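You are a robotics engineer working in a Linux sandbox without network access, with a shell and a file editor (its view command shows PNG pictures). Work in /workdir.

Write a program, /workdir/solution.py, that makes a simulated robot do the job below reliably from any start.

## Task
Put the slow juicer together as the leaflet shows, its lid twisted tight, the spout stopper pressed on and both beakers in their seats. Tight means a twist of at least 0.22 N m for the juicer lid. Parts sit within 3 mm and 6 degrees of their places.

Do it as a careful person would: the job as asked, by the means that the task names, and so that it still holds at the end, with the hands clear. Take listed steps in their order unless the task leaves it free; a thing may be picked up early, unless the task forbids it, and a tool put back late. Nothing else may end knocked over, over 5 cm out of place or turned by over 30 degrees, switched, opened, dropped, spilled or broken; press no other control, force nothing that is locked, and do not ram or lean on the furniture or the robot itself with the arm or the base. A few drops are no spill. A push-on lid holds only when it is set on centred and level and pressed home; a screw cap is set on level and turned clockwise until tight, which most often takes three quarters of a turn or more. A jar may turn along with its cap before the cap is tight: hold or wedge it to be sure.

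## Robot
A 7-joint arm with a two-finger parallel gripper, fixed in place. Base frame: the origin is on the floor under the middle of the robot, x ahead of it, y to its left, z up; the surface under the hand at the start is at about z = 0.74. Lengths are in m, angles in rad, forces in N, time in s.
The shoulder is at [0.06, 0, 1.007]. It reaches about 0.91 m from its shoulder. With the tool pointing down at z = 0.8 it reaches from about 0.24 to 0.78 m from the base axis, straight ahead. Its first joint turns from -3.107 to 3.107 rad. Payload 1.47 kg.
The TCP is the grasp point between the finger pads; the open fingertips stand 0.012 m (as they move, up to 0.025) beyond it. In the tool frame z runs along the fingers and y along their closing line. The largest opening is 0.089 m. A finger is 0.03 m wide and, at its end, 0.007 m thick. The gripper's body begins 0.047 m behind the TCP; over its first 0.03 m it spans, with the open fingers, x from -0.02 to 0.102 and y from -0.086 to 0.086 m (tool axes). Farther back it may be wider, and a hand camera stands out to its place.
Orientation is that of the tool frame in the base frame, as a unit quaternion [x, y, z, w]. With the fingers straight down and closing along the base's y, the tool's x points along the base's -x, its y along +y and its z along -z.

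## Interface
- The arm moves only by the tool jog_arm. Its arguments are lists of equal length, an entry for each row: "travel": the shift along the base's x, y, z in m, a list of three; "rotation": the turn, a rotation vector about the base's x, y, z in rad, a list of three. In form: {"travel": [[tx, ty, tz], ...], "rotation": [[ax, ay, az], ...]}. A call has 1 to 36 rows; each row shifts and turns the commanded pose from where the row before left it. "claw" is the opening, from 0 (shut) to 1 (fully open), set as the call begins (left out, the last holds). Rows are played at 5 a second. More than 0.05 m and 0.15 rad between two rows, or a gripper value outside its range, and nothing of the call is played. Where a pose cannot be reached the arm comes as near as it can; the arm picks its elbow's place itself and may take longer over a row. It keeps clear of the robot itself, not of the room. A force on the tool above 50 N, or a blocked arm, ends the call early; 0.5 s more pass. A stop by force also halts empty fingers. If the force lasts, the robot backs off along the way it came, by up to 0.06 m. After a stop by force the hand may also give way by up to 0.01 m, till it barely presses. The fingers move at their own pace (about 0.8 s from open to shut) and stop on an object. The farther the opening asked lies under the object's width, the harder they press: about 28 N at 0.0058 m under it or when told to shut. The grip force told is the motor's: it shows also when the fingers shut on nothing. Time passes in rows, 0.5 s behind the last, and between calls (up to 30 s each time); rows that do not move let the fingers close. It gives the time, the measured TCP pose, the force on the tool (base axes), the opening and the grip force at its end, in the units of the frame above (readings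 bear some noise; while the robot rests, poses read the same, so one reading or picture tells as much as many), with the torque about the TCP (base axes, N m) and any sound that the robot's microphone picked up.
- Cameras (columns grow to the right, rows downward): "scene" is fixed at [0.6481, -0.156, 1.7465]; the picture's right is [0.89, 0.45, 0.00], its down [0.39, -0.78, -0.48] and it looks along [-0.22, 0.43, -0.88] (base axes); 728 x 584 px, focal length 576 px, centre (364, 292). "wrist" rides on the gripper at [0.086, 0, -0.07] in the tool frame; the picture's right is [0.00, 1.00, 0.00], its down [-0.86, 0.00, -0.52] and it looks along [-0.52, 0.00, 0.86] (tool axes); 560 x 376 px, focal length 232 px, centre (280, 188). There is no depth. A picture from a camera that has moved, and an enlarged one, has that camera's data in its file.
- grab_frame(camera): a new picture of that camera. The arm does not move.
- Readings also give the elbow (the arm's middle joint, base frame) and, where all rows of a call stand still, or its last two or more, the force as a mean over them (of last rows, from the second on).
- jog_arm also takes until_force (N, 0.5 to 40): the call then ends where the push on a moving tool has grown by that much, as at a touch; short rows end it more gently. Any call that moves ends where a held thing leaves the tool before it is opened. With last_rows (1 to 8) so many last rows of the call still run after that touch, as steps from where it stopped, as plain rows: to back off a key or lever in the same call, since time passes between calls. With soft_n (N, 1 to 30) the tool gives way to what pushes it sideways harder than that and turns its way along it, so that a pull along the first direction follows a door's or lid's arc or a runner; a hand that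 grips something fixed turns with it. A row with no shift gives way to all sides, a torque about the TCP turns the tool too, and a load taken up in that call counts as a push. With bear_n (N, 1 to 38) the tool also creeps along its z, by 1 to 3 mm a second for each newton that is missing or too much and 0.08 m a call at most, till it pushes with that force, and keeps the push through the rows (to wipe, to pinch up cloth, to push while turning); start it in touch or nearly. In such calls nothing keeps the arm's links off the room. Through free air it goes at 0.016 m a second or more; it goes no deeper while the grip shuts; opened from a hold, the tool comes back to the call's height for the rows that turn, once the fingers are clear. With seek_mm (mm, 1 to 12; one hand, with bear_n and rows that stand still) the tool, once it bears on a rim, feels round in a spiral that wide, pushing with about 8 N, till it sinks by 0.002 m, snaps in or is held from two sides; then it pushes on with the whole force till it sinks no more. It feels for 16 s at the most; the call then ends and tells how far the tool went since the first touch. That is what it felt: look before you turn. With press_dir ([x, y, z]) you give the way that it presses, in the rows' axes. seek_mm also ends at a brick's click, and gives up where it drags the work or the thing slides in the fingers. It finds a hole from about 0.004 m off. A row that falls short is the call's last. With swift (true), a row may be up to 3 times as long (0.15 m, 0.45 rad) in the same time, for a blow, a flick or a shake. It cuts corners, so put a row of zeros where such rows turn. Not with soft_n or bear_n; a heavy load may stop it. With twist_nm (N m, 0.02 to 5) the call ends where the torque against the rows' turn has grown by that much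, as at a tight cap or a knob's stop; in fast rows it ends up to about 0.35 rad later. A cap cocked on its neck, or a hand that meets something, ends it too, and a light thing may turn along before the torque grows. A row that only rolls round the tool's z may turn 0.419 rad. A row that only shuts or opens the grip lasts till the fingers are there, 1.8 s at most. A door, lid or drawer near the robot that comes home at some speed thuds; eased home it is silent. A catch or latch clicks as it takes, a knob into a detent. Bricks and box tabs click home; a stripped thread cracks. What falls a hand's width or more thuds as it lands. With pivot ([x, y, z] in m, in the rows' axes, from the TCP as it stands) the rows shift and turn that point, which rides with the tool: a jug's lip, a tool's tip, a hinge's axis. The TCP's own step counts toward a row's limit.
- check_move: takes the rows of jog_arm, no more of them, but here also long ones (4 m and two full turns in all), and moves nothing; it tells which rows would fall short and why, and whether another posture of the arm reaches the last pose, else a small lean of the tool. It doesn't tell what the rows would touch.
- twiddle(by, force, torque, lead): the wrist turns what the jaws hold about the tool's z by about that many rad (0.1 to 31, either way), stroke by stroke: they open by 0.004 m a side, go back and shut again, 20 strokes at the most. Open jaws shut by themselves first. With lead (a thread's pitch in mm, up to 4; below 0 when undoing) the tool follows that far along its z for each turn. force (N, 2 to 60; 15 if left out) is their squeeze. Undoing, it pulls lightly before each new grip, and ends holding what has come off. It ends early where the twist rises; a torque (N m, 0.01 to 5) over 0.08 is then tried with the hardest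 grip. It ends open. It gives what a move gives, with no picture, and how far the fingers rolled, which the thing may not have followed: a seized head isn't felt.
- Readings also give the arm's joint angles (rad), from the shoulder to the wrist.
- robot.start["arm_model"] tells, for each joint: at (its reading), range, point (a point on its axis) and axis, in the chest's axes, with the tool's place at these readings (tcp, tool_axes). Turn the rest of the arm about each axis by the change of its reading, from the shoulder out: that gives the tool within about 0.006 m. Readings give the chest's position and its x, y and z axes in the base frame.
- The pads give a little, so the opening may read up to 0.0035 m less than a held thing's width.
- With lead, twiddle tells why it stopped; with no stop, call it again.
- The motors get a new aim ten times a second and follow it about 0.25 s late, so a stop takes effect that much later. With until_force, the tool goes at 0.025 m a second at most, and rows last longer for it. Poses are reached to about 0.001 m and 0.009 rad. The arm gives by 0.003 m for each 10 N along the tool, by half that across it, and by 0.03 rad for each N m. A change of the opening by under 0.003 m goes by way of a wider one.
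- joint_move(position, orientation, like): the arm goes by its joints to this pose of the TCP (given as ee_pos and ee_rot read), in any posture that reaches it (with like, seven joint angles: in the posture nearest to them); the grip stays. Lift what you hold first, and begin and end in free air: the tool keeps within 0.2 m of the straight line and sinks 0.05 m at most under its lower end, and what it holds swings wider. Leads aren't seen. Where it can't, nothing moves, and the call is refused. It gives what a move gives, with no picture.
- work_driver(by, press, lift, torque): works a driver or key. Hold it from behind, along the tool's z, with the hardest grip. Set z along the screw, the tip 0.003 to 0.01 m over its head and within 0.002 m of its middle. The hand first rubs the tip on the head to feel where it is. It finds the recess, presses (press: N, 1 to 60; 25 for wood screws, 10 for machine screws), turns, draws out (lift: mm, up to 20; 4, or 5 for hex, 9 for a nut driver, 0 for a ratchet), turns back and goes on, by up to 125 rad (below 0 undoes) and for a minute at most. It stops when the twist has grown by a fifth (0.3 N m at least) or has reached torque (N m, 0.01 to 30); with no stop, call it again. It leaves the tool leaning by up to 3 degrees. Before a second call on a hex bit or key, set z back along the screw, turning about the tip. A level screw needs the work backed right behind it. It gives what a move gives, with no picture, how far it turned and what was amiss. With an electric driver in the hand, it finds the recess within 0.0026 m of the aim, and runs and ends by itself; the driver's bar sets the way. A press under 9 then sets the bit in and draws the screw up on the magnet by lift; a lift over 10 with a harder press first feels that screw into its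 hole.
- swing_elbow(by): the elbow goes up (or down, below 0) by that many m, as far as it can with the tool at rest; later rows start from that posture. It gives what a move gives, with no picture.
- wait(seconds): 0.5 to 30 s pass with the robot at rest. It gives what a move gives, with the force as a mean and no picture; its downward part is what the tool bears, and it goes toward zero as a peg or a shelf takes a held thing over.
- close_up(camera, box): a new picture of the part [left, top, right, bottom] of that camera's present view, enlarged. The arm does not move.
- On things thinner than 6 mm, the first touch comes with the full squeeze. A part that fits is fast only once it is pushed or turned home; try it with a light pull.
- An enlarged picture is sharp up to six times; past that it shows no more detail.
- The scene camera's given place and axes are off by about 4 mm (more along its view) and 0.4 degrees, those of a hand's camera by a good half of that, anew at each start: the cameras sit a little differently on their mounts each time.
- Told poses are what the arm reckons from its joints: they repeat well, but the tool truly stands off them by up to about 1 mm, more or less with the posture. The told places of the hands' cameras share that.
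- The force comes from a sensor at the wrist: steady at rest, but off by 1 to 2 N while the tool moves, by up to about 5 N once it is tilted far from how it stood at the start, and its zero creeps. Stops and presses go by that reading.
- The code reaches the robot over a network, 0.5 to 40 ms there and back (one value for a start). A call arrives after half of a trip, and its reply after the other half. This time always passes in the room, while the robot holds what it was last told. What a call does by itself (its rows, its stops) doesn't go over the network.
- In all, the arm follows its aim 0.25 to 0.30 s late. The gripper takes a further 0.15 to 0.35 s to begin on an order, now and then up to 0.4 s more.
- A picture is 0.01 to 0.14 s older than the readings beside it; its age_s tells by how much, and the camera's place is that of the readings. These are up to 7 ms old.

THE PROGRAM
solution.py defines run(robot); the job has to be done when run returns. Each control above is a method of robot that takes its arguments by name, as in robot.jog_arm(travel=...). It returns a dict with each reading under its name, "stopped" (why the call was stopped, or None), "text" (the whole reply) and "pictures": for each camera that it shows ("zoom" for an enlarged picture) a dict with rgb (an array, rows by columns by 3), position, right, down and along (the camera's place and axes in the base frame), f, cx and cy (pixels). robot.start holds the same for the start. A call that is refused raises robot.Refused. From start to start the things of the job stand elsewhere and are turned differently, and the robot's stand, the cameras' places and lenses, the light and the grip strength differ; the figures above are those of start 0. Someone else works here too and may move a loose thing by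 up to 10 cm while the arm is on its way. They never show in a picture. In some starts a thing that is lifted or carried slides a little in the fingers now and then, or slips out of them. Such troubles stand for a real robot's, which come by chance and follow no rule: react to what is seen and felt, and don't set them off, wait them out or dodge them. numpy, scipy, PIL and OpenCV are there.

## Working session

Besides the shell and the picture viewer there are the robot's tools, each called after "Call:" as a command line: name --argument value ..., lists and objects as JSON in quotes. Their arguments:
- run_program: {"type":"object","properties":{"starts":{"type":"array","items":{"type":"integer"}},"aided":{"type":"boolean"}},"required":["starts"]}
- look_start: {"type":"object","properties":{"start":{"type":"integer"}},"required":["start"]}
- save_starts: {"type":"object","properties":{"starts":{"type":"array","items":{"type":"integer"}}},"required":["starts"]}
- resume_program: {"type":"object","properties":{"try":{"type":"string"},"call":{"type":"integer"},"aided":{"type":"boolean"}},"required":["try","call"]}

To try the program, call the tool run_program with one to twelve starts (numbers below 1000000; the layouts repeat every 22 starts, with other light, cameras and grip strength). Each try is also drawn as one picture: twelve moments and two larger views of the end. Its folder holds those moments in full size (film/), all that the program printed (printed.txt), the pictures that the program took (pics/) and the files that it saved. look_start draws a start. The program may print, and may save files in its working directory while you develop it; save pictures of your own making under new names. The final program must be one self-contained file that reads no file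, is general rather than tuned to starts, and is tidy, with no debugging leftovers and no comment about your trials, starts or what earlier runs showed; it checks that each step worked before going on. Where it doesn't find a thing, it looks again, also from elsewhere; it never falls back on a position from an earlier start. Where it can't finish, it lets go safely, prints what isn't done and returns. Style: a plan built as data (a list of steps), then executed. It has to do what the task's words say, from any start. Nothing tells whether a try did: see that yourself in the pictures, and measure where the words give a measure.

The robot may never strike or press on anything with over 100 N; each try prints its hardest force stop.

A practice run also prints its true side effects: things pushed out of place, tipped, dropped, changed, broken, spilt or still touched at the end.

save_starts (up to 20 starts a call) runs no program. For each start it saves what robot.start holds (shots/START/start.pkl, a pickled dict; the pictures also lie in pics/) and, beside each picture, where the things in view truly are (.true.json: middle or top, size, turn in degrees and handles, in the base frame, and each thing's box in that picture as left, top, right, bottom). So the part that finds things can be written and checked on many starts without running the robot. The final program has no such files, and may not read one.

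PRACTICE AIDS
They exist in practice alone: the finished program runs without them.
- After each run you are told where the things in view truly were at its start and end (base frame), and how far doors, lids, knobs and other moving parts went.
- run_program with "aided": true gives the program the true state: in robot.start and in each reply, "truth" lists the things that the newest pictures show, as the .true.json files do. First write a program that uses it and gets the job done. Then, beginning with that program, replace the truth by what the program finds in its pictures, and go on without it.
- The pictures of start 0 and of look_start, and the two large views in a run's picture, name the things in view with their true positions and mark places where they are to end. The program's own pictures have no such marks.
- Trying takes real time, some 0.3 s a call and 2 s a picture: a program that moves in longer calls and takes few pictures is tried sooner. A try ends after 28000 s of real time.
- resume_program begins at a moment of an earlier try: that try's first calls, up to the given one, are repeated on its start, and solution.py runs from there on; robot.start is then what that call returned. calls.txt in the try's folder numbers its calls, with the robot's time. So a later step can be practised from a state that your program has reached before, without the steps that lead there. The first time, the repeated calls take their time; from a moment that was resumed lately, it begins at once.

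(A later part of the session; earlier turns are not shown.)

```bash
cd /workdir; cat dev/ways.py
```

```text
# ---------------------------------------------------------------- grasps and ways

CEILING = TABLE + 0.125
LIFT = 35 * MM
RANK = 30
GENTLE = np.radians([0, 8, 16, 24, 32, 40])
STEEP = np.radians([40, -40, 48, -48, 32, -32, 56, -56, 24, -24, 64, -64, 12, -12, 0])

# pose: the tool in the part's frame. away: the way out of the grasp, in the tool's frame.
# pivot: how far behind the fingertips the part is held. steep: it is a grasp for a part that has fallen over.
Grasp = namedtuple("Grasp", "pose away width opening depth pivot steep cost")


def grasps(grip, steep=False):
    """The ways to take a part, with the hand tilted about its closing line; below zero the camera changes sides."""
    width, depth = grip.width * MM, (grip.end - grip.tip) / np.cos(np.radians(grip.slope)) * MM
    for tilt, azimuth, side in product(STEEP if steep else GENTLE, grip.azimuths, (1, -1) if grip.radius else (1,)):
        wall = upright((0, 0, 0), np.radians(azimuth)) @ pose(
            [0, side * grip.radius * MM, grip.tip * MM], turn([-side * np.radians(grip.slope), 0, 0]))
        R, half = turn([0, -abs(tilt), 0]) @ DOWN, PAD_HALF_WIDTH * np.cos(tilt)
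        back = max(np.clip(0.3 * depth / max(np.tan(abs(tilt)), 1e-3), 6 * MM, half), 2 * half - grip.past * MM)
        tcp = [-back, 0, 0] + PAD_HALF_WIDTH * R[:, 0] - fingertip(width - 2 * MM) * R[:, 2]
        tool = wall @ pose(tcp, R) @ (HALF_TURN if tilt < 0 else np.eye(4))
        if back * np.tan(abs(tilt)) < depth - 1 * MM or grip.past < 2:
            yield Grasp(tool, -UP if steep and not grip.radius else wall[:3, 2] @ tool[:3, :3], width,
                        min(width + 2 * grip.spare * MM, FULL_GAP), depth, depth / 2, steep,
                        2 + ((abs(tilt) - 0.75) / 0.2) ** 2 if steep else (tilt / 0.25) ** 2)


def backed(tool, grasp, margin):
    """The tool's pose once it has drawn back from the grasp, this far beyond the part."""
    return tool @ pose((grasp.depth + margin) * grasp.away)


def righting_grasps(name):
    return [grasp for grip in PARTS[name].righting for grasp in grasps(grip, steep=True)]


def fitted_grasps(shape, tips, pivot, cost):
    """The grasps with the fingertips at this pose in the part's frame, if the hand fits round the part there."""
    surface = shape.surface(3 * MM)
    x, y, z = apply(inverse(tips), surface).T
    passed = (abs(x) < PAD_HALF_WIDTH) & (z < 0)
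    width = np.ptp(y[passed])
    opening = min(width + 10 * MM, FULL_GAP)
    for way in (np.eye(4), HALF_TURN):
        tool = tips @ pose([0, y[passed].min() + width / 2, -fingertip(width - 2 * MM)]) @ way
        if opening > width + 6 * MM and hand(opening).distance(apply(inverse(tool), surface)).min() > 2.5 * MM:
            yield Grasp(tool, -UP, width, opening, -z[passed].min(), pivot, True, cost)


def side_grasps(name):
    """The ways to take a part by its holds, from every side."""
    for hold, angle in product(PARTS[name].holds, np.arange(16) * np.pi / 8):
        R = turn([np.pi / 2 * (hold.axis == "z"), 0, 0]) @ turn([0, angle, 0])
        tips = pose(np.array([hold.x, 0, hold.z]) * MM + hold.past * MM * R[:, 2], R)
        yield from fitted_grasps(PARTS[name].shape, tips, hold.past * MM, 8)


def skew_grasps(name, T):
    """The ways to take a small part at this pose from any side, even askew, with a corner of the pads at its foot."""
    shape = PARTS[name].shape
    low, high = shape.heights(T)
    foot = np.r_[apply(T, shape.middle)[:2], max(low + 1 * MM, (low + high) / 2 - 8 * MM)]
    for tilt, yaw in product(np.radians([0, 10, 20, 30, 45]), np.arange(24) * np.pi / 12):
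        back = np.clip(0.3 * (high - foot[2]) / np.tan(tilt + 1e-3), 4 * MM, PAD_HALF_WIDTH)
        corner = inverse(T) @ upright(foot, yaw) @ pose([-back, 0, 0], turn([0, -tilt, 0]) @ DOWN)
        yield from fitted_grasps(shape, corner @ pose([PAD_HALF_WIDTH, 0, 0]), 3 * MM, 3 * tilt)


def strain(tool):
    """What it costs the arm to stand at this pose; endless where it cannot."""
    arm = posture(tool)
    if not (0.21 < arm.stretch < 0.636 and abs(arm.swivel) < 1.8 and 0.28 < arm.bend < 2.6 and abs(arm.roll) < 2.6):
        return np.inf
    return ((max(arm.stretch - 0.60, 0) / 0.03) ** 2 + (max(0.27 - arm.stretch, 0) / 0.05) ** 2
            + 0.1 * arm.roll ** 2 + 0.5 * arm.swivel ** 4)


def crowding(rooms, wanted):
    """What these rooms cost; the first one is that over the table, which the fingers may come close to."""
    return np.inf if rooms.min() < 1.0 * MM else float(np.sum((3 * np.maximum(1 - rooms[1:] / wanted, 0) ** 2) ** 2))


def turnings(name, T):
    """The poses in which the part looks the same as at T."""
    part = PARTS[name]
    ends = [T, T @ over_end(part.shape)] if part.reversible else [T]
    return [end @ upright((0, 0, 0), 2 * np.pi * k / part.turns) for end in ends for k in range(part.turns)]


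def best_pose(bench, name, grasp, poses, rise, limit=np.inf):
    """The one of these poses of the part at which the hand can work best with this grasp, after its cost."""
    options = []
    for k, T in enumerate(poses):
        tool = T @ grasp.pose
        if tool[2, 2] < -0.3 and hand(grasp.width).heights(tool)[0] > TABLE:
            again = sum(apart(tool, old) < 8 * MM and angle_between(tool, old) < 0.3 for old in bench.tried[name])
            options.append((max(strain(tool), strain(shifted(tool, rise * UP))) + 4 * again, k, T))
    best = limit, None
    for cost, _, T in sorted(options):
        if cost >= best[0]:
            break
        points, radii = body(T @ grasp.pose, grasp.opening, 5 * MM)
        away = grasp.depth * (T @ grasp.pose)[:3, :3] @ grasp.away
        shifts = [k * away for k in (0, 0.5, 1)] + [k * rise * UP for k in (0.33, 0.67, 1)] + [0.08 * UP, 0.11 * UP]
        cost += crowding(bench.rooms(np.concatenate([points + s for s in shifts]), np.tile(radii, 8), name), 0.02)
        if cost < best[0]:
            best = cost, T
    return best if best[1] is not None else (np.inf, None)


def best_grasp(bench, name, choices, goals=()):
    """The grasp that serves best where the part lies and at the goals (pose, rise), and the part's pose for it."""
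    best = np.inf, None, None
    for grasp in choices:
        cost = grasp.cost
        for T, rise in (*goals, (bench.poses[name], LIFT)):
            if cost < best[0]:
                more, turned = best_pose(bench, name, grasp, turnings(name, T), rise, best[0] - cost)
                cost += more
        if cost < best[0]:
            best = cost, grasp, turned
    return best[1:]


def settings(name, grasp):
    """The ways to set down a part in this grasp, the handiest first: their ranks and its poses over the origin.

    The last resort is to let it go at a slant under the hand, so that it topples into another position.
    """
    for rank, tilt in enumerate(PARTS[name].tilts):
        for T in sorted(turnings(name, PARTS[name].shape.lying(tilt)), key=lambda T: abs((T @ grasp.pose)[2, 1])):
            tool = T @ grasp.pose
            if (tool[2, 2] < -0.37 and (not tilt or abs(tool[2, 1]) < 0.2)
                    and all(hand(gap).heights(tool)[0] > 0.5 * MM for gap in (grasp.width, grasp.opening))):
                yield rank, T
                break
    shape, T = PARTS[name].shape, pose(R=turn([0, 0.4, 0]) @ DOWN) @ inverse(grasp.pose)
    lowest = min(shape.heights(T)[0], hand(grasp.width).heights(T @ grasp.pose)[0] - 1 * MM)
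    yield len(PARTS[name].tilts), shifted(T, -np.r_[apply(T, shape.middle)[:2], lowest])


def rank_of(name, grasp):
    return next(settings(name, grasp))[0]


@lru_cache(None)
def moving_grasps(name):
    """All grasps of a part; the less handily it can be set down with one, the more that costs."""
    grip = PARTS[name].grip
    choices = [*grasps(grip), *grasps(grip, steep=True), *righting_grasps(name), *side_grasps(name)]
    return sorted((grasp._replace(cost=grasp.cost + RANK * rank_of(name, grasp)) for grasp in choices),
                  key=lambda grasp: grasp.cost)


def free_spots(bench, name, radius):
    """Places on the table with room for a part, the roomiest and nearest first."""
    spots = []
    for angle, distance in product(np.arange(-0.3, 1.9, 0.05), np.arange(0.40, 0.72, 0.025)):
        foot = from_polar(angle, distance, TABLE)[:3, 3]
        column = foot + np.outer([0.005, 0.05, 0.1], UP)
        room = min(shape.distance(apply(inverse(T), column)).min() for shape, T in bench.things(name))
        room = min(room, bench.margin(foot) - 0.04) - radius
        if room > 6 * MM:
            spots.append((abs(distance - 0.54) / 4 - min(room, 0.12), foot))
    return [foot for _, foot in sorted(spots, key=itemgetter(0))[:60]]


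def best_spot(bench, name, grasp):
    """A free place of the table at which the held part can be set down, and be taken up again if it has to lie."""
    for rank, attitude in settings(name, grasp):
        skin = apply(attitude, PARTS[name].shape.surface(6 * MM))
        follow_up = [g for g in moving_grasps(name) if g.cost < RANK * max(rank, 1) and g.cost % RANK < 3][:12]
        best = np.inf, None
        for order, foot in enumerate(free_spots(bench, name, np.linalg.norm(skin[:, :2], axis=1).min())):
            if 0.3 * order + 3 > best[0]:
                break
            for place in (upright(foot, yaw) for yaw in np.arange(16) * np.pi / 8):
                T = place @ attitude
                cost = 0.3 * order + best_pose(bench, name, grasp, [T], LIFT, best[0])[0]
                if cost < best[0]:
                    cost += crowding(bench.rooms(apply(place, skin), np.full(len(skin), 5 * MM), name, "table"), 0.02)
                if cost < best[0] and not standing(attitude) and rank < len(PARTS[name].tilts):
                    cost += min([20] + [best_pose(bench, name, g, turnings(name, T), LIFT, 20)[0] for g in follow_up])
                if cost < best[0]:
                    best = cost, T
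        if best[1] is not None:
            return best[1]
    raise Trouble(f"there is no free place for the {name}")


def best_stroke(bench, name):
    """The grasp, the part's pose at the start and the angle of the longest clockwise turn that the arm can give."""
    middle = bench.poses[name][:3, 3]
    starts = [upright(middle, bearing(middle) + angle) for angle in np.arange(2.4, -2.5, -0.2)]
    for grasp in grasps(PARTS[name].grip):
        free = [T for T in starts if np.isfinite(strain(backed(T @ grasp.pose, grasp, 15 * MM)))]
        if len(free) > 6:
            return grasp, free[0], 0.2 * (len(free) - 1)
    raise Trouble(f"the arm cannot turn the {name} where it stands")


def viewpoints(bench, target, distance):
    """Tool poses from which the hand's camera looks at a point from three sides, with nothing in between if it can."""
    tools, eyes, costs = [], [], []
    for roll, lean, farther in product(range(-2, 3), (0, 0.25, 0.5, 0.75, -0.25), (0, 0.06, 0.12, 0.18)):
        tool = from_polar(bearing(target), 0, 0, lean_y=-lean, roll=roll)
        tool = shifted(tool, target - apply(tool @ CAMERA_MOUNT, (distance + farther) * UP))
        if np.isfinite(strain(tool)) and bench.rooms(*body(tool, FULL_GAP, 12 * MM)).min() > 0.025:
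            eye = apply(tool, CAMERA_MOUNT[:3, 3])
            hidden = any(shape.hides(apply(inverse(T), [target]), apply(inverse(T), eye), 0)[0]
                         for shape, T in bench.things())
            tools.append(tool)
            eyes.append(unit(eye - target))
            costs.append(abs(lean) + 4 * farther + 0.3 * (roll % 2) + 2 * hidden)
    return [tools[i] for i in sorted(peaks(np.array(eyes), -np.array(costs), 0.45, 3))]


def high_ways(start, goal, skin, floor):
    """Ways on which the points of the skin stay over the floor: up, across and down again."""
    level = max(start[2, 3], goal[2, 3], *(floor + T[2, 3] - apply(T, skin)[:, 2].min() for T in (start, goal)))
    for rise, distance in product((0, 0.04, 0.08, 0.13, 0.19), (np.inf, 0.58, 0.48, 0.38)):
        yield 5 * rise, [start, *(within_reach(T, level + rise, distance) for T in (start, goal)), goal]


def risk(bench, relief, points):
    """What it would cost to lose a load here: it tumbles from a height or off other things, then it may roll away."""
    margin, distance = bench.margin(points.mean(0)), span(points.mean(0))
    tumble = 0.1 + 6 * (points[:, 2].min() - TABLE) + min(4 * np.mean(relief(points) > TABLE + 8 * MM), 1)
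    return tumble * (0.6 + 2 * max(1 - margin / 0.2, 0) + 10 * max(distance - 0.62, 0)) + 3 * (margin < 0.04)


def low_way(bench, start, goal, skin, carried, relief):
    """The way of least risk for the carried points on which the skin follows the relief; it changes lanes for that."""
    def cleared(T):
        points = apply(T, skin)
        return shifted(T, np.max(np.maximum(relief(points) + 0.025, TABLE + LIFT) - points[:, 2]) * UP)

    first, last = polar(start), polar(goal)
    lanes, side = np.arange(-16, 17), 0.012 * unit(np.cross(UP, (goal - start)[:3, 3]))
    shares = np.linspace(0, 1, int(max(apart(start, goal) / 0.025, abs(last - first)[3:].max() / 0.09)) + 2)
    grid = [[cleared(shifted(from_polar(*(first + s * (last - first))), lane * side)) for lane in lanes] for s in shares]
    totals, sources = np.where(lanes, np.inf, 0), []
    for row in grid[1:]:
        options = totals[:, None] + 0.15 * (lanes[:, None] - lanes) ** 2
        sources.append(options.argmin(0))
        totals = options.min(0) + [risk(bench, relief, apply(T, carried)) + 5 * (not reachable(T)) for T in row]
    taken = [len(lanes) // 2]
    for source in sources[::-1]:
        taken.append(source[taken[-1]])
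    line = [row[lane] for row, lane in zip(grid, taken[::-1])]
    return [start, *map(within_reach, line, maximum_filter1d([T[2, 3] for T in line], 3)), goal]


def carried_by(load):
    """Points on a load, in the tool's frame; a load is a part's name and its pose in the tool, or empty."""
    return apply(load[1], PARTS[load[0]].shape.surface(10 * MM)) if load else np.zeros((0, 3))


def clearance(bench, tool, gap, load):
    (points, radii), carried = body(tool, gap, 12 * MM), apply(tool, carried_by(load))
    return bench.rooms(np.r_[points, carried], np.r_[radii, np.zeros(len(carried))], *load[:1])


def best_way(bench, start, goal, gap, load, floor):
    """Tool poses from start to goal that keep clear of everything, or None."""
    carried = carried_by(load)
    skin = np.r_[hand(gap).surface(12 * MM), carried]
    reliefs = [bench.relief(margin, load[0]) for margin in (0.015, 0.025, 0.04)] if load and floor > TABLE else []
    ways = []
    for cost, corners in [*high_ways(start, goal, skin, floor),
                          *((0, low_way(bench, start, goal, skin, carried, relief)) for relief in reliefs)]:
        way = sweep([polar(T) for T in corners])
        if reliefs:
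            cost += 25 * np.mean([risk(bench, reliefs[0], apply(tool, carried)) for tool in (start, *way)])
        ways.append((cost + 0.1 * len(way), way))
    best = np.inf, None
    for cost, way in sorted(ways, key=itemgetter(0)):
        for tool in way[:-1]:
            if cost >= best[0]:
                break
            rooms = clearance(bench, tool, gap, load)
            price = crowding(rooms, 0.028 if reliefs else 0.04) + 100 * (not reachable(tool)) + 10 * (rooms[0] < 0.03)
            cost += min(price, 200) if apart(start, tool) < 0.03 else price
        if cost < best[0]:
            best = cost, way
    return best[1]


def nearest_turn(name, T, like):
    """T turned about its axis, as far as the part's symmetry allows, to come nearest to another pose."""
    turns, angle = PARTS[name].turns, yaw_of(inverse(T) @ like)
    if turns < 24:
        angle = np.round(angle * turns / (2 * np.pi)) * 2 * np.pi / turns
    return T @ upright((0, 0, 0), angle)
```

```bash
cd /workdir; cat dev/plan.py dev/bench.py; cat lg.sh c.sh
```

```text
# ---------------------------------------------------------------- the plan

# A grip closes on a width, with the fingertips at one height of the part, which ends at the other. With a radius it
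# pinches a wall there. The wall may slope outward; a slope of 180 degrees takes the part from its foot.
# spare: the room at each open finger. past: how far the pads may reach past the part's axis.
Grip = namedtuple("Grip", "width tip end radius slope spare past azimuths", defaults=(0, 0, 7, 31, (0,)))
# A hold closes along one axis of the part, round a point (x, z), from any side; the fingertips go past that point.
Hold = namedtuple("Hold", "axis x z past")
# seen: the share of its edges that a picture has to show. righting, holds: the grips for it once it has fallen over.
# tilts: how it can be put down on the table, the handiest way first. turns: how many ways round it fits its seat.
# rest: how high it stands over the table in its stand. reversible: both of its ends are alike.
Part = namedtuple("Part", "shape colours seen grip righting holds tilts turns rest reversible",
                  defaults=(None, (), (), (0,), 24, 0, False))
# seat: the part's place on its carrier (x, z). entry: how far over that it first meets other parts.
Step = namedtuple("Step", "action part carrier seat entry", defaults=(None, None, None))

BOWL_WALL = [side + angle for angle in range(-75, 76, 15) for side in (0, 180)]
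BEAKER_GRIPS = (Grip(71, 45, 80),
                [Grip(71, 48, 80), Grip(66, 28, 0, slope=180)],
                [Hold("y", 0, 42, 10), Hold("z", 22, 40, 8)], (0, 87, 180))
PARTS = {
    "base": Part(BASE, ["cream", "black"], 0.42, turns=1),
    "leaflet": Part(LEAFLET, ["print"], 0.7, turns=1),
    "stand": Part(STAND, ["paper"], 0.5, turns=2),
    "loaded stand": Part(LOADED_STAND, ["yellow"], 0.45, turns=2),
    "pulp beaker": Part(PULP_BEAKER, ["black"], 0.6, *BEAKER_GRIPS),
    "juice beaker": Part(JUICE_BEAKER, ["teal"], 0.42, *BEAKER_GRIPS),
    "sieve": Part(SIEVE, ["green"], 0.55, Grip(58.8, 22.7, 31),
                  [Grip(76, 29, 12, slope=180, spare=6)],
                  [Hold("y", 0, 20, 10), Hold("z", 18, 15, 8)], (0, 50, 60, 72, 180)),
    "bowl": Part(BOWL, ["teal", "black"], 0.35, Grip(5.8, 27, 55, radius=50, azimuths=BOWL_WALL),
                 [], [Hold("y", -75, 10, 8), Hold("y", 80, 8, 8)], (0, 35, 50, 180), turns=1),
    "stopper": Part(STOPPER, ["orange"], 0.55, Grip(20.8, 5, 19, spare=6),
                    [Grip(20.8, 2, 20, past=8.4), Grip(20.8, 18, 0, slope=180, past=8.4)],
                    [Hold("y", 0, 10, 7), Hold("z", 0, 10, 7)], (0, 90, 180)),
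    "gate": Part(GATE, ["yellow"], 0.6, Grip(26, 21.5, 36, spare=6),
                 [Grip(26, 10, 36, spare=5, past=0.9)],
                 [Hold("y", 0, 18, 1), Hold("z", 0, 18, 1)], (0, 90), turns=2, rest=4, reversible=True),
    "ring": Part(RING, ["red"], 0.55, Grip(32, 4.5, 12, spare=3.5),
                 [Grip(32, 1.5, 12, past=14)],
                 [Hold("y", 0, 8, 4), Hold("y", 10, 8, 4), Hold("z", 8, 6, 6)], (0, 90), reversible=True),
    "cage": Part(CAGE, ["green", "green"], 0.42, Grip(6.8, 53, 66, radius=43.6, spare=5),
                 [Grip(6.8, 47, 66, radius=43.6), Grip(10.5, 15, 0, radius=41.8, slope=180)],
                 [Hold("z", 40, 33, 8)], (0, 90, 180)),
    "basket": Part(BASKET, ["black", "black"], 0.5, Grip(81.4, 68.5, 82),
                   [Grip(81.4, 58, 82), Grip(66, 25, 0, slope=180)],
                   [Hold("y", 0, 44, 10), Hold("z", 26, 41, 8)], (0, 80, 180)),
    "auger": Part(AUGER, ["brown", "brown"], 0.36, Grip(17.2, 69.5, 83),
                  [Grip(17.2, 67.5, 83)], [Hold("y", 0, 83, 7)], (0, 84)),
    "lid": Part(LID, ["teal"], 0.38, Grip(40, 68, 100),
                [Grip(40, 68, 100), Grip(6.7, 24, 0, radius=53.6, slope=180)],
                [Hold("y", 0, 82, 10)], (0, 94, 132, 180)),
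    "hopper": Part(HOPPER, ["cream"], 0.55, Grip(5, 25, 40, radius=29.6, slope=41, spare=5),
                   [Grip(48.4, 13, 0, slope=180)], [Hold("y", 0, -1, 10)], (0, 63, 75, 180)),
    "pusher": Part(PUSHER, ["black"], 0.5, Grip(21.8, 62, 85, spare=5),
                   [Grip(21.8, 56, 85, past=20), Grip(28.8, 28, 0, slope=180, past=14)],
                   [Hold("y", 0, 26, 8), Hold("y", 0, 68, 7)], (0, 84, 180)),
}
CUPS = ("pulp beaker", "juice beaker", "sieve", "bowl", "cage", "basket", "hopper")

PLAN = [
    Step("limber up", "the arm"),
    Step("spot", "leaflet"),
    Step("measure", "base"),
    Step("survey", "the table"),
    Step("set in", "pulp beaker", "base", (-106.3, 13), 3),
    Step("set in", "juice beaker", "base", (106.3, 13), 3),
    Step("set in", "sieve", "juice beaker", (0, 62), 18),
    Step("set in", "bowl", "base", (0, 115), 36),
    Step("press on", "stopper", "bowl", (85.9, 15.8), 11),
    Step("set in", "gate", "bowl", (-86.8, 4), 18),
    Step("set in", "ring", "bowl", (0, 5.3), 50),
    Step("set in", "cage", "bowl", (0, 5.3), 50),
    Step("set in", "basket", "bowl", (0, 5.3), 66),
    Step("set in", "auger", "basket", (0, 14), 68),
    Step("set in", "lid", "bowl", (0, 51.5), 52),
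    Step("tighten", "lid", "bowl", (0, 47.4)),
    Step("set in", "hopper", "lid", (0, 85.5), 15),
    Step("set in", "pusher", "hopper", (0, -27.3), 68),
    Step("stand clear", "of the juicer"),
]
WANTED = [name for name in PARTS if any(step.part == name for step in PLAN)]


def seating(name):
    """The step that brings a part to its seat."""
    return next(step for step in PLAN if step.part == name)

# ---------------------------------------------------------------- what is known of the table

ON_TABLE = np.array([10 * MM, 10 * MM, 0.5 * MM, 0, 0, 0.1])
ON_CARRIER = np.array([3 * MM, 3 * MM, 1 * MM, 0.003, 0.003, 0.02])
ROUGHLY = np.array([20 * MM, 20 * MM, 4 * MM, 0, 0, 0.2])
ANYHOW = np.array([10 * MM, 10 * MM, 10 * MM, 0.01, 0.01, 0.1])
ANY_WAY_UP = np.array([10 * MM, 10 * MM, 10 * MM, 0.3, 0.3, 0.3])
IN_SEAT = np.array([0.6 * MM, 0.6 * MM, 3 * MM, 0.02, 0.02, 0.05])
NEAR_SEAT = np.array([5 * MM, 5 * MM, 5 * MM, 0.1, 0.1, 0.1])
SLID = np.array([0.2 * MM, 0.3 * MM, 3 * MM, 0.003, 0.004, 0.01])
SWUNG = np.array([0.7 * MM, 0.5 * MM, 3 * MM, 0.03, 0.03, 0.02])


class Bench:
    """The poses of the things, which of them is seated on which, which have to be looked for and which fell."""

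    def __init__(self):
        self.poses = {}
        self.carriers = {}
        self.lost = set(WANTED)
        self.fallen = set()
        self.tried = {name: [] for name in PARTS}
        self.edge = None
        self.bare = 0

    def riders(self, name):
        return [n for rider, carrier in self.carriers.items() if carrier == name for n in (rider, *self.riders(rider))]

    def move(self, name, T):
        """Gives a thing a new pose; what is seated on it goes along."""
        for rider in self.riders(name):
            self.poses[rider] = T @ inverse(self.poses[name]) @ self.poses[rider]
        self.poses[name] = T

    def found(self, name, T):
        self.move(name, T)
        if PARTS[name].rest and name not in self.fallen:
            self.poses["stand"] = shifted(T, -PARTS[name].rest * MM * UP)
        self.lost.discard(name)
        self.fallen.discard(name)

    def lose(self, name):
        """Notes that a thing is no longer where it was seen."""
        self.lost.add(name)
        if not standing(self.poses[name]) or self.poses[name][2, 3] > TABLE + 8 * MM:
            self.fallen.add(name)

    def fell(self, name, T):
        """Notes that a thing lies somewhere near T, any way up."""
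        self.poses[name] = T
        self.carriers.pop(name, None)
        self.lost.add(name)
        self.fallen.add(name)

    def middle(self, name):
        return apply(self.poses[name], PARTS[name].shape.middle)

    def margin(self, point):
        """How far inside the table's edge a point lies."""
        return cv2.pointPolygonTest(self.edge, (float(point[0]), float(point[1])), True)

    def seat(self, step):
        carrier = self.poses[step.carrier]
        return upright(apply(carrier, np.array([step.seat[0], 0, step.seat[1]]) * MM), yaw_of(carrier))

    def home(self, name):
        """The seat of a part, if what carries it is in place."""
        step = seating(name)
        return self.seat(step) if step.carrier in ("base", *self.carriers) else None

    def hollows(self, name):
        """Where a part may have dropped into something: its own seat, and the cups that stand on the table or the base."""
        cups = [self.poses[cup] for cup in CUPS if cup not in {name, *self.lost} and standing(self.poses[cup])
                and self.carriers.get(cup, "base") == "base"]
        return [T for T in (self.home(name), *cups) if T is not None]

    def is_home(self, name):
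        home = nearest_turn(name, self.home(name), self.poses[name])
        return apart(home, self.poses[name]) < 2 * MM and angle_between(home, self.poses[name]) < 0.06

    def review(self, overview, *without):
        """Counts a loose thing as lost when the scene camera shows table in its place that it has not shown before."""
        table = cv2.blur(colour_maps(overview)["table"], (3, 3))
        for name in (set(self.poses) & set(WANTED)) - {*self.carriers, *without}:
            pixels = projected(overview, self.poses[name][None], PARTS[name].shape.surface(8 * MM))
            self.note(name, np.mean(sample(table - self.bare, pixels) > 0.5))
            if np.mean(sample(table - self.bare, pixels) > 0.5) > 0.15:
                self.lose(name)
        self.bare = np.maximum(self.bare, table)

    def things(self, *without):
        return [(PARTS[name].shape, T) for name, T in self.poses.items() if name not in {*without, *self.lost}]

    def is_taken(self, name, T):
        """Tells whether a thing at this pose would lie mostly within another."""
        skin = apply(T, PARTS[name].shape.surface(max(4 * MM, PARTS[name].shape.radius / 12)))
        return any(np.mean(shape.distance(apply(inverse(place), skin)) < 0.7 * MM) > 0.5
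                   for shape, place in self.things(name, *self.riders(name)))

    def top(self):
        """The height of the juicer as far as it is built."""
        return max(self.poses[n][2, 3] + PARTS[n].shape.height for n in ["base", *self.carriers])

    def rooms(self, points, radii, *without):
        """The room between these balls and each thing near them; less of it is needed over the table."""
        rooms = [0.05 if "table" in without else 2 * (points[:, 2] - radii - TABLE).min()]
        low, high = points.min(0) - 0.1, points.max(0) + 0.1
        for shape, T in self.things(*without):
            middle = apply(T, shape.middle)
            if np.linalg.norm(middle - np.clip(middle, low, high)) < shape.radius:
                local = apply(inverse(T), points)
                near = np.all(np.abs(local - shape.middle) < shape.half + radii[:, None] + 0.04, 1)
                if near.any():
                    rooms.append((shape.distance(local[near]) - radii[near]).min())
        return np.array(rooms)

    def relief(self, margin, *without):
        """A function that gives the height of what stands within this margin of each point."""
        heights, cell = np.full((320, 320), TABLE, np.float32), 5 * MM

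        def cells(points):
            return tuple(np.clip((points[:, :2] + 0.4) / cell, 0, 319).astype(int).T)

        for shape, T in self.things(*without):
            points = apply(T, shape.surface(cell))
            np.maximum.at(heights, cells(points), points[:, 2])
        heights = cv2.dilate(heights, cv2.getStructuringElement(cv2.MORPH_ELLIPSE, (2 * int(margin / cell) + 1,) * 2))
        return lambda points: heights[cells(points)]

    def fit(self, views, name, T, sigmas, spans=np.zeros(6), frame=None):
        """Where the views show a thing near T, and the share of its edges that they show there."""
        part = PARTS[name]
        if frame is None:
            frame = T if standing(T) else pose(apply(T, part.shape.middle))
            sigmas, spans = (np.r_[v[:5], v[5] * (part.turns < 24 or not standing(T))] for v in (sigmas, spans))
        for view in views:
            view.blinds = self.things(name)
        kept = refine(views, part.shape, T, frame, sigmas)
        starts, step = search(views, part.shape, T, frame, spans) if np.any(spans) else ((), 0)
        others = [refine(views, part.shape, start, frame, sigmas, (2 * step, 1.2 * MM, 0.7 * MM)) for start in starts]
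        return max([kept, *others], key=lambda fit: fit[1] + 0.02 * (fit is kept))
#!/bin/bash
# lg.sh run_start (e.g. 15_7) [from-pattern] [count] [width]: compact log
f=/workdir/runs/$(printf %03d ${1%_*})_start${1#*_}/log.txt
if [ -n "$2" ]; then grep -A${3:-30} -m1 -- "$2" $f | cut -c1-${4:-210}; else grep -E "^[^ ]|fit|STOP|XTRA|HEARD|^    |wide" $f | cut -c1-150; fi
#!/bin/bash
# filter: compact log lines
grep -vE "^  wide|^--" | sed -E 's/jog_a //; s/ M \[[^]]*\]//; s/q37 [-0-9.]+ [-0-9.]+//; s/the force on the tool changed.*/touch/; s/ [0-9.]+s err/ err/; s/press_dir=\[0, 0, -1\] //; s/,//g; s/ +/ /g' | cut -c1-${1:-140}
```

```bash
cd /workdir; grep -nE "SKEW|DROPPED|any|^[a-z]|^==" runs/028_start73/log.txt | cut -c1-170 | tail -60
```

```text
2:== 0 limber up the arm call 0 0.0 0
4:== 1 spot leaflet call 1 2.4 1
20:== 2 measure base call 5 10.8 11
28:measure base: the base is no longer where it was seen
44:== 3 survey the table call 34 60.1 65
64:== 4 set in pulp beaker call 51 69.5 94
92:== 5 set in juice beaker call 79 124.8 142
108:set in juice beaker: stopped in row 2: the held thing left the tool
117:  any053 juice beaker merit 1.51 at [561. 493.  53.] tilt 0.1 26s err [ 1.   0.8 -0. ] true tilt 0
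120:== 6 set in sieve call 113 182.1 233
145:== 7 set in bowl call 138 242.0 269
182:set in bowl: the bowl does not go into its seat
206:== 8 press on stopper call 192 355.2 420
216:DROPPED stopper 3 of 16
218:press on stopper: dropped on purpose
226:  any089 stopper merit 1.74 at [596. 323.  10.] tilt 90.0 17s err [ 0.5  0.3 -0.9] true tilt 90
250:  any094 stopper merit 1.89 at [482. 355.  10.] tilt 90.0 27s err [ 0.6  1.1 -0.9] true tilt 90
277:  any099 stopper merit 2.08 at [480. 355.  10.] tilt 0.0 33s err [0.8 0.6 0. ] true tilt 0
287:DROPPED stopper 11 of 23
289:press on stopper: dropped on purpose
297:  any102 stopper merit 1.86 at [528. 332.  10.] tilt 90.0 24s err [ 0.3  1.1 -0.9] true tilt 90
320:  any107 stopper merit 2.12 at [535. 325.  10.] tilt 0.0 31s err [1.1 1.  0. ] true tilt 0
345:== 9 set in gate call 377 799.9 944
367:  any121 gate merit 1.85 at [481. 355.  18.] tilt 0.0 21s err [0.1 1.1 0. ] true tilt 0
390:  any126 gate merit 1.66 at [482. 355.  18.] tilt 0.0 13s err [0.9 0.8 0. ] true tilt 0
413:  any131 gate merit 1.86 at [482. 354.  18.] tilt 0.0 14s err [0.8 1.4 0. ] true tilt 0
436:  any136 gate merit 1.70 at [481. 355.  18.] tilt 0.0 18s err [1.  0.9 0. ] true tilt 0
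449:set in gate: stopped in row 1: the held thing left the tool
458:  any141 gate merit 1.74 at [480. 355.  18.] tilt 0.0 18s err [0.5 1.4 0. ] true tilt 0
479:  any146 gate merit 1.87 at [481. 355.  18.] tilt 0.0 26s err [0.9 1.  0. ] true tilt 0
503:  any151 gate merit 1.78 at [481. 355.  18.] tilt 0.0 28s err [0.5 0.5 0. ] true tilt 0
521:set in gate: out of patience
523:== 10 set in ring call 626 1353.3 1596
531:  any157 gate merit 1.67 at [481. 355.  18.] tilt 0.0 13s err [0.5 0.8 0. ] true tilt 0
667:set in ring: the ring could not be picked up for its seat
827:set in ring: the ring could not be picked up for its seat
830:real 2417
```

```bash
cd /workdir; cat dev/arm.py; cat tmp/h.py; cat tmp/mc.py
```

```text
# ---------------------------------------------------------------- hand and arm

SHOULDER = np.array([0.06, 0.0, 1.007])
UPPER_ARM, FOREARM = 0.2977, 0.3512
FULL_GAP = 0.089
PAD_HALF_WIDTH = 15.5 * MM
DOWN = np.diag([1.0, -1.0, -1.0])

PALM = (Laid(Prism([(-21, -47), (21, -47), (38, -153), (-38, -153)], -52, 52), pose(R=turn([np.pi / 2, 0, 0]))),
        tube(0, 40, -250, -153), block(76, 108, -13, 13, -96, -62, clear=True),
        block(36, 80, -5, 5, -124, -85, clear=True),
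        block(-56, -33, -20, 20, -117, -77))


class Trouble(Exception):
    """A step did not go as planned and has to be taken up again."""


def fingertip(gap):
    """How far the fingertips stand beyond the TCP at this opening."""
    return (np.sqrt(55 ** 2 - (gap / MM / 2 - 8.9) ** 2) - 30) * MM


@lru_cache(None)
def hand_at(gap_mm):
    h, t = gap_mm / 2, fingertip(gap_mm * MM) / MM
    swing = np.arcsin(35.5 / 55) - np.arcsin((h - 8.9) / 55)
    y, z = 35 + 52 * np.cos(swing) - 22 * np.sin(swing), -90 + 52 * np.sin(swing) + 22 * np.cos(swing)
    outlines = [([(h, t), (h + 7, t), (h + 7, t - 38), (h, t - 38)], 15.5),
                ([(h + 7, t - 7), (h + 14, t - 7), (h + 16, t - 38), (h + 7, t - 38)], 13),
                ([(h + 3, t - 38), (h + 18, t - 38), (y, z + 3), (y, z - 5), (35, -90), (14, -75)], 14)]
    return Shape(*PALM, *(slab([(side * a, b) for a, b in corners], half)
                          for corners, half in outlines for side in (1, -1)))


def hand(gap):
    return hand_at(int(np.clip(round(gap / MM), 0, 89)))


def bearing(point):
    return float(np.arctan2(point[1] - SHOULDER[1], point[0] - SHOULDER[0]))


def span(point):
    return float(np.hypot(point[0] - SHOULDER[0], point[1] - SHOULDER[1]))


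Posture = namedtuple("Posture", "elbow wrist forearm stretch swivel bend roll")


def posture(T):
    """How the arm stands, elbow up, with its tool at T."""
    z = T[:3, 2]
    flange = T[:3, 3] - 0.247 * z - SHOULDER
    forearm = flange
    for _ in range(5):
        out = unit(forearm - (forearm @ z) * z)
        wrist = flange - 0.076 * out
        stretch = np.linalg.norm(wrist)
        d = np.clip(stretch, 0.1, UPPER_ARM + FOREARM - 1e-4)
        level = unit(wrist * [1, 1, 0])
        slope = np.arcsin(wrist[2] / stretch) - np.arccos((FOREARM ** 2 + d ** 2 - UPPER_ARM ** 2) / (2 * FOREARM * d))
        forearm = np.cos(slope - 0.2225) * level + np.sin(slope - 0.2225) * UP
    elbow = wrist - FOREARM * (np.cos(slope) * level + np.sin(slope) * UP)
    side = np.cross(UP, level)
    swivel = np.arctan2(z @ side, z @ np.cross(side, forearm))
    return Posture(elbow + SHOULDER, wrist + SHOULDER, forearm, stretch, swivel, np.arccos(forearm @ z),
                   np.arctan2(out @ T[:3, 1] * -1, out @ T[:3, 0]))


def reachable(T):
    arm = posture(T)
    return 0.2 < arm.stretch < 0.64 and abs(arm.swivel) < 2.1 and 0.22 < arm.bend < 2.7 and abs(arm.roll) < 2.85


def polar(T):
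    """A tool pose as bearing, distance and height, with its lean and roll as seen along that bearing."""
    angle = bearing(T[:3, 3])
    R = turn([0, 0, -angle]) @ T[:3, :3] @ DOWN
    lean = unit(np.cross(UP, R[:, 2])) * np.arccos(np.clip(R[2, 2], -1, 1))
    return np.array([angle, span(T[:3, 3]), T[2, 3], lean[0], lean[1], yaw_of(turn(-lean) @ R)])


def from_polar(angle, distance, height, lean_x=0.0, lean_y=0.0, roll=0.0):
    position = [SHOULDER[0] + distance * np.cos(angle), SHOULDER[1] + distance * np.sin(angle), height]
    return pose(position, turn([0, 0, angle]) @ turn([lean_x, lean_y, 0]) @ turn([0, 0, roll]) @ DOWN)


def sweep(corners, step=0.04, twist=0.125):
    """Tool poses along a way through polar corners, starting and ending gently."""
    corners = np.array(corners)
    legs = np.diff(corners, axis=0)
    shift = np.linalg.norm(np.c_[legs[:, 0] * np.maximum(corners[1:, 1], corners[:-1, 1]), legs[:, 1:3]], axis=1)
    spin = np.hypot(legs[:, 0] + legs[:, 5], np.linalg.norm(legs[:, 3:5], axis=1))
    poses = []
    for start, leg, rows in zip(corners, legs, np.maximum(shift / step, spin / twist)):
        if rows > 0.003:
            pace = np.r_[0.5, np.ones(int(np.ceil(rows - 1))), 0.5] if rows > 1 else np.ones(1)
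            poses += [from_polar(*(start + share * leg)) for share in np.cumsum(pace) / pace.sum()]
    return poses


def within_reach(T, height=None, distance=np.inf):
    """T at this height and no farther out than this, drawn in until the arm can reach it."""
    place = polar(T)
    place[1:3] = min(place[1], distance), place[2] if height is None else height
    while place[1] > 0.3 and posture(from_polar(*place)).stretch > 0.63:
        place[1] -= 5 * MM
    return from_polar(*place)


def body(tool, gap, step):
    """Points on the hand and along the forearm, which bulges to one side at the wrist, and the radius of each."""
    arm, skin, back = posture(tool), hand(gap).surface(step), np.linspace(0, 0.34, 9)
    bulge = arm.wrist + 0.055 * unit(np.cross(tool[:3, 2], arm.forearm))
    links = np.r_[np.linspace(apply(tool, [0, 0, -0.247]), arm.wrist, 3), bulge - np.outer(back[:3], arm.forearm),
                  arm.wrist - np.outer(back, arm.forearm)]
    return np.r_[apply(tool, skin), links], np.r_[2 * MM * (skin[:, 2] < -45 * MM), np.full(6, 0.055), 0.055 + back / 8]


class Arm:
    """Moves the tool along given poses and takes the hand camera's pictures."""

    def __init__(self, robot):
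        self.robot = robot
        self.reading = robot.start
        self.correction = np.eye(4)
        self.offsets = []
        self.heard = ""
        self.rested = True
        self.wide = View(robot.start["pictures"]["wrist"])
        self.align(self.wide)
        self.aim = self.tool

    def told(self):
        return pose(self.reading["ee_pos"], Rotation.from_quat(self.reading["ee_rot"]).as_matrix())

    def align(self, view):
        """Keeps the readings of the tool's pose in step with the finer ones that come with pictures."""
        self.tool, told = view.tool, self.told()
        self.offsets.append(np.r_[view.tool[:3, 3] - told[:3, 3], rotvec(view.tool[:3, :3] @ told[:3, :3].T)])

    def take(self, reading, aim):
        """Takes in a reply. The joints stick a little, so the commanded pose is trusted more than one reading."""
        self.reading, self.rested = reading, False
        self.heard += " " + str(reading.get("heard") or "")
        offset, told = np.median(self.offsets, 0), self.told()
        self.tool = pose(told[:3, 3] + offset[:3], turn(offset[3:]) @ told[:3, :3])
        sound = not reading["stopped"] and apart(aim, self.tool) < 2.5 * MM
        self.aim = between(aim, self.tool, 0.3) if sound else self.tool

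    @property
    def gap(self):
        return self.reading["finger_gap"]

    @property
    def time(self):
        return self.reading["t"]

    @property
    def twist(self):
        return self.reading["moment"][2]

    def follow(self, poses, **how):
        """Plays the poses as rows; tells whether they ended at the force or the twist that was asked for."""
        for first in range(0, len(poses), 36):
            rows = [self.aim, *poses[first:first + 36]]
            self.take(self.robot.jog_arm(
                travel=[(b - a)[:3, 3].tolist() for a, b in zip(rows, rows[1:])],
                rotation=[rotvec(b[:3, :3] @ a[:3, :3].T).round(9).tolist() for a, b in zip(rows, rows[1:])],
                **how), rows[-1])
            if self.reading["stopped"]:
                if "asked" not in self.reading["stopped"]:
                    raise Trouble(self.reading["stopped"].split(";")[0])
                return True
            if "bear_n" not in how and (apart(rows[-1], self.tool) > 8 * MM or angle_between(rows[-1], self.tool) > 0.08):
                raise Trouble("the arm fell short of its goal")
        return False

    def raise_elbow(self):
        """The elbow drifts aside as the arm moves; this brings it back to where the ways were planned with it."""
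        if self.reading["elbow"][2] < posture(self.aim).elbow[2] - 5 * MM:
            self.take(self.robot.swing_elbow(by=0.3), self.aim)

    def line(self, goal, step=0.02, **how):
        rows = int(max(apart(self.aim, goal) / step, angle_between(self.aim, goal) / 0.08)) + 1
        return self.follow([between(self.aim, goal, (k + 1) / rows) for k in range(rows)], **how)

    def settle(self, goal):
        """Goes to a goal close by; a small bob frees the joints as long as the tool stands beside it."""
        self.line(goal, 0.01)
        for _ in range(3):
            if np.linalg.norm((self.tool - goal)[:2, 3]) > 0.45 * MM:
                self.follow([shifted(goal, 4 * MM * UP), goal])

    def claw(self, gap):
        self.follow([self.aim], claw=float(np.clip(gap / FULL_GAP, 0, 1)))

    def overview(self):
        return View(self.robot.grab_frame(camera="scene")["pictures"]["scene"])

    def look(self, points=None):
        """A picture of the hand's camera, enlarged round these points if there are any."""
        if not self.rested:
            self.take(self.robot.wait(seconds=0.5), self.aim)
            self.rested = True
        if points is None:
            picture = self.robot.grab_frame(camera="wrist")["pictures"]["wrist"]
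        else:
            whole = self.wide.size
            pixels = self.wide.project(points, self.tool @ CAMERA_MOUNT @ self.correction)
            low, high = (np.clip(p, 0, whole) for p in (pixels.min(0), pixels.max(0)))
            size = whole * np.clip(np.max((high - low + 16) / whole), 0.2, 1)
            corner = np.clip((low + high - size) / 2, 0, whole - size)
            box = [int(round(c)) for c in (*corner, *(corner + size))]
            picture = self.robot.close_up(camera="wrist", box=box)["pictures"]["zoom"]
        view = View(picture, self.correction)
        self.align(view)
        view.hand = [(hand(self.gap), view.tool)]
        return view
exec(open('/workdir/tmp/pl.py').read().split("if __name__")[0])
def fixb(b):
    b.tried={n:[] for n in PARTS}; return b
def loadany(run,start,n):
    d=loadfit(run,n,start,'any'); b=Bench(); b.__dict__.update(d['bench']); d['b']=fixb(b); return d
import os; os.environ['OMP_NUM_THREADS']='1'; os.environ['OPENBLAS_NUM_THREADS']='1'
exec(open('/workdir/tmp/h.py').read())
cv2.setNumThreads(1)
def scene(s,k,rng):
    st=pickle.load(open(f'shots/{s}/start.pkl','rb')); b=Bench(); b.edge=table_edge(View(st['pictures']['scene'])); b.poses=truth(s); b.lost=set(WANTED)-set(b.poses)
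    if 'leaflet' not in b.poses:
        v=View(st['pictures']['scene']); T=max((b.fit([v],'leaflet',g,ROUGHLY,np.array([.05,.05,0,0,0,.25])) for g in candidates(v,b,'leaflet')[:4]),key=itemgetter(1))[0]; b.poses['leaflet']=upright(np.r_[T[:2,3],TABLE],yaw_of(T)); b.lost.discard('leaflet')
    for p in PLAN[4:k]:
        b.poses[p.part]=b.seat(p); b.carriers[p.part]=p.carrier; b.lost.discard(p.part)
    return b
def sample_drop(b,step,rng):
    name=step.part; part=PARTS[name]; sh=part.shape
    for _ in range(300):
        tilts=[t for t in part.tilts if t%180]; u=rng.random()
        tilt=0 if u<0.35 and name!='gate' else 180 if u<0.42 and 180 in part.tilts else rng.choice(tilts)
        p=b.poses[name][:3,3]+rng.random()*(b.seat(step)-b.poses[name])[:3,3]+rng.normal(size=3)*(0.06 if tilt else 0.025)
        T=upright((p[0],p[1],TABLE),rng.uniform(0,7))@sh.lying(tilt)
        if name=='gate' and rng.random()<0.15: T=upright((p[0],p[1],TABLE+.013),rng.uniform(0,7))@pose(R=turn([np.pi/2,0,0]))
        sk=apply(T,sh.surface(5*MM))
        if b.margin(p)>0.02 and b.rooms(sk,np.zeros(len(sk)),name,'table').min()>1*MM: return T,tilt
def chain(b,step,rng):
    name=step.part; part=PARTS[name]; rise=step.entry*MM+5*MM; log=[]
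    for _ in range(6):
        ch=grasps(part.grip) if standing(b.poses[name]) else righting_grasps(name) if part.rest else []
        g,T=best_grasp(b,name,ch,[(b.seat(step),rise)])
        if g: return 'OK',log
        g,T=best_grasp(b,name,moving_grasps(name))
        if g is None: g,T=best_grasp(b,name,skew_grasps(name,b.poses[name])); log.append('skew')
        if g is None: return 'NOGRASP',log
        b.tried[name].append(T@g.pose)
        try: spot=best_spot(b,name,g)
        except Trouble: return 'NOSPOT',log
        ok=any(abs(lean_of(spot)-np.radians(t))<0.05 for t in part.tilts)
        if not ok: spot=upright(np.r_[apply(spot,part.shape.middle)[:2],TABLE],rng.uniform(0,7))@part.shape.lying(rng.choice([t for t in part.tilts if t%180]))
        log.append(f'r{rank_of(name,g)}>{np.degrees(lean_of(spot)):.0f}'+'!'*(not ok)); b.poses[name]=spot
    return 'LOOP',log
def case(seed):
    rng=np.random.default_rng(seed); ks=[k for k,p in enumerate(PLAN) if p.entry]
    s=int(rng.integers(20)); k=ks[seed%len(ks)]; b=scene(s,k,rng); step=PLAN[k]
    if step.part not in b.poses: return None
    T,tilt=sample_drop(b,step,rng); b.poses[step.part]=T
    return s,b,step,tilt,rng
if __name__=='__main__':
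  for seed in range(*map(int,sys.argv[1:4])):
    c=case(seed)
    if not c: continue
    s,b,step,tilt,rng=c; m=b.middle(step.part); loc=apply(inverse(b.poses['base']),m); t=time.time()
    r,log=chain(b,step,rng)
    print(seed,r,s,step.part,tilt,f'span {span(m):.2f} base-local {loc[0]*1e3:.0f} {loc[1]*1e3:.0f}',*log,f'{time.time()-t:.0f}s',flush=True)
```

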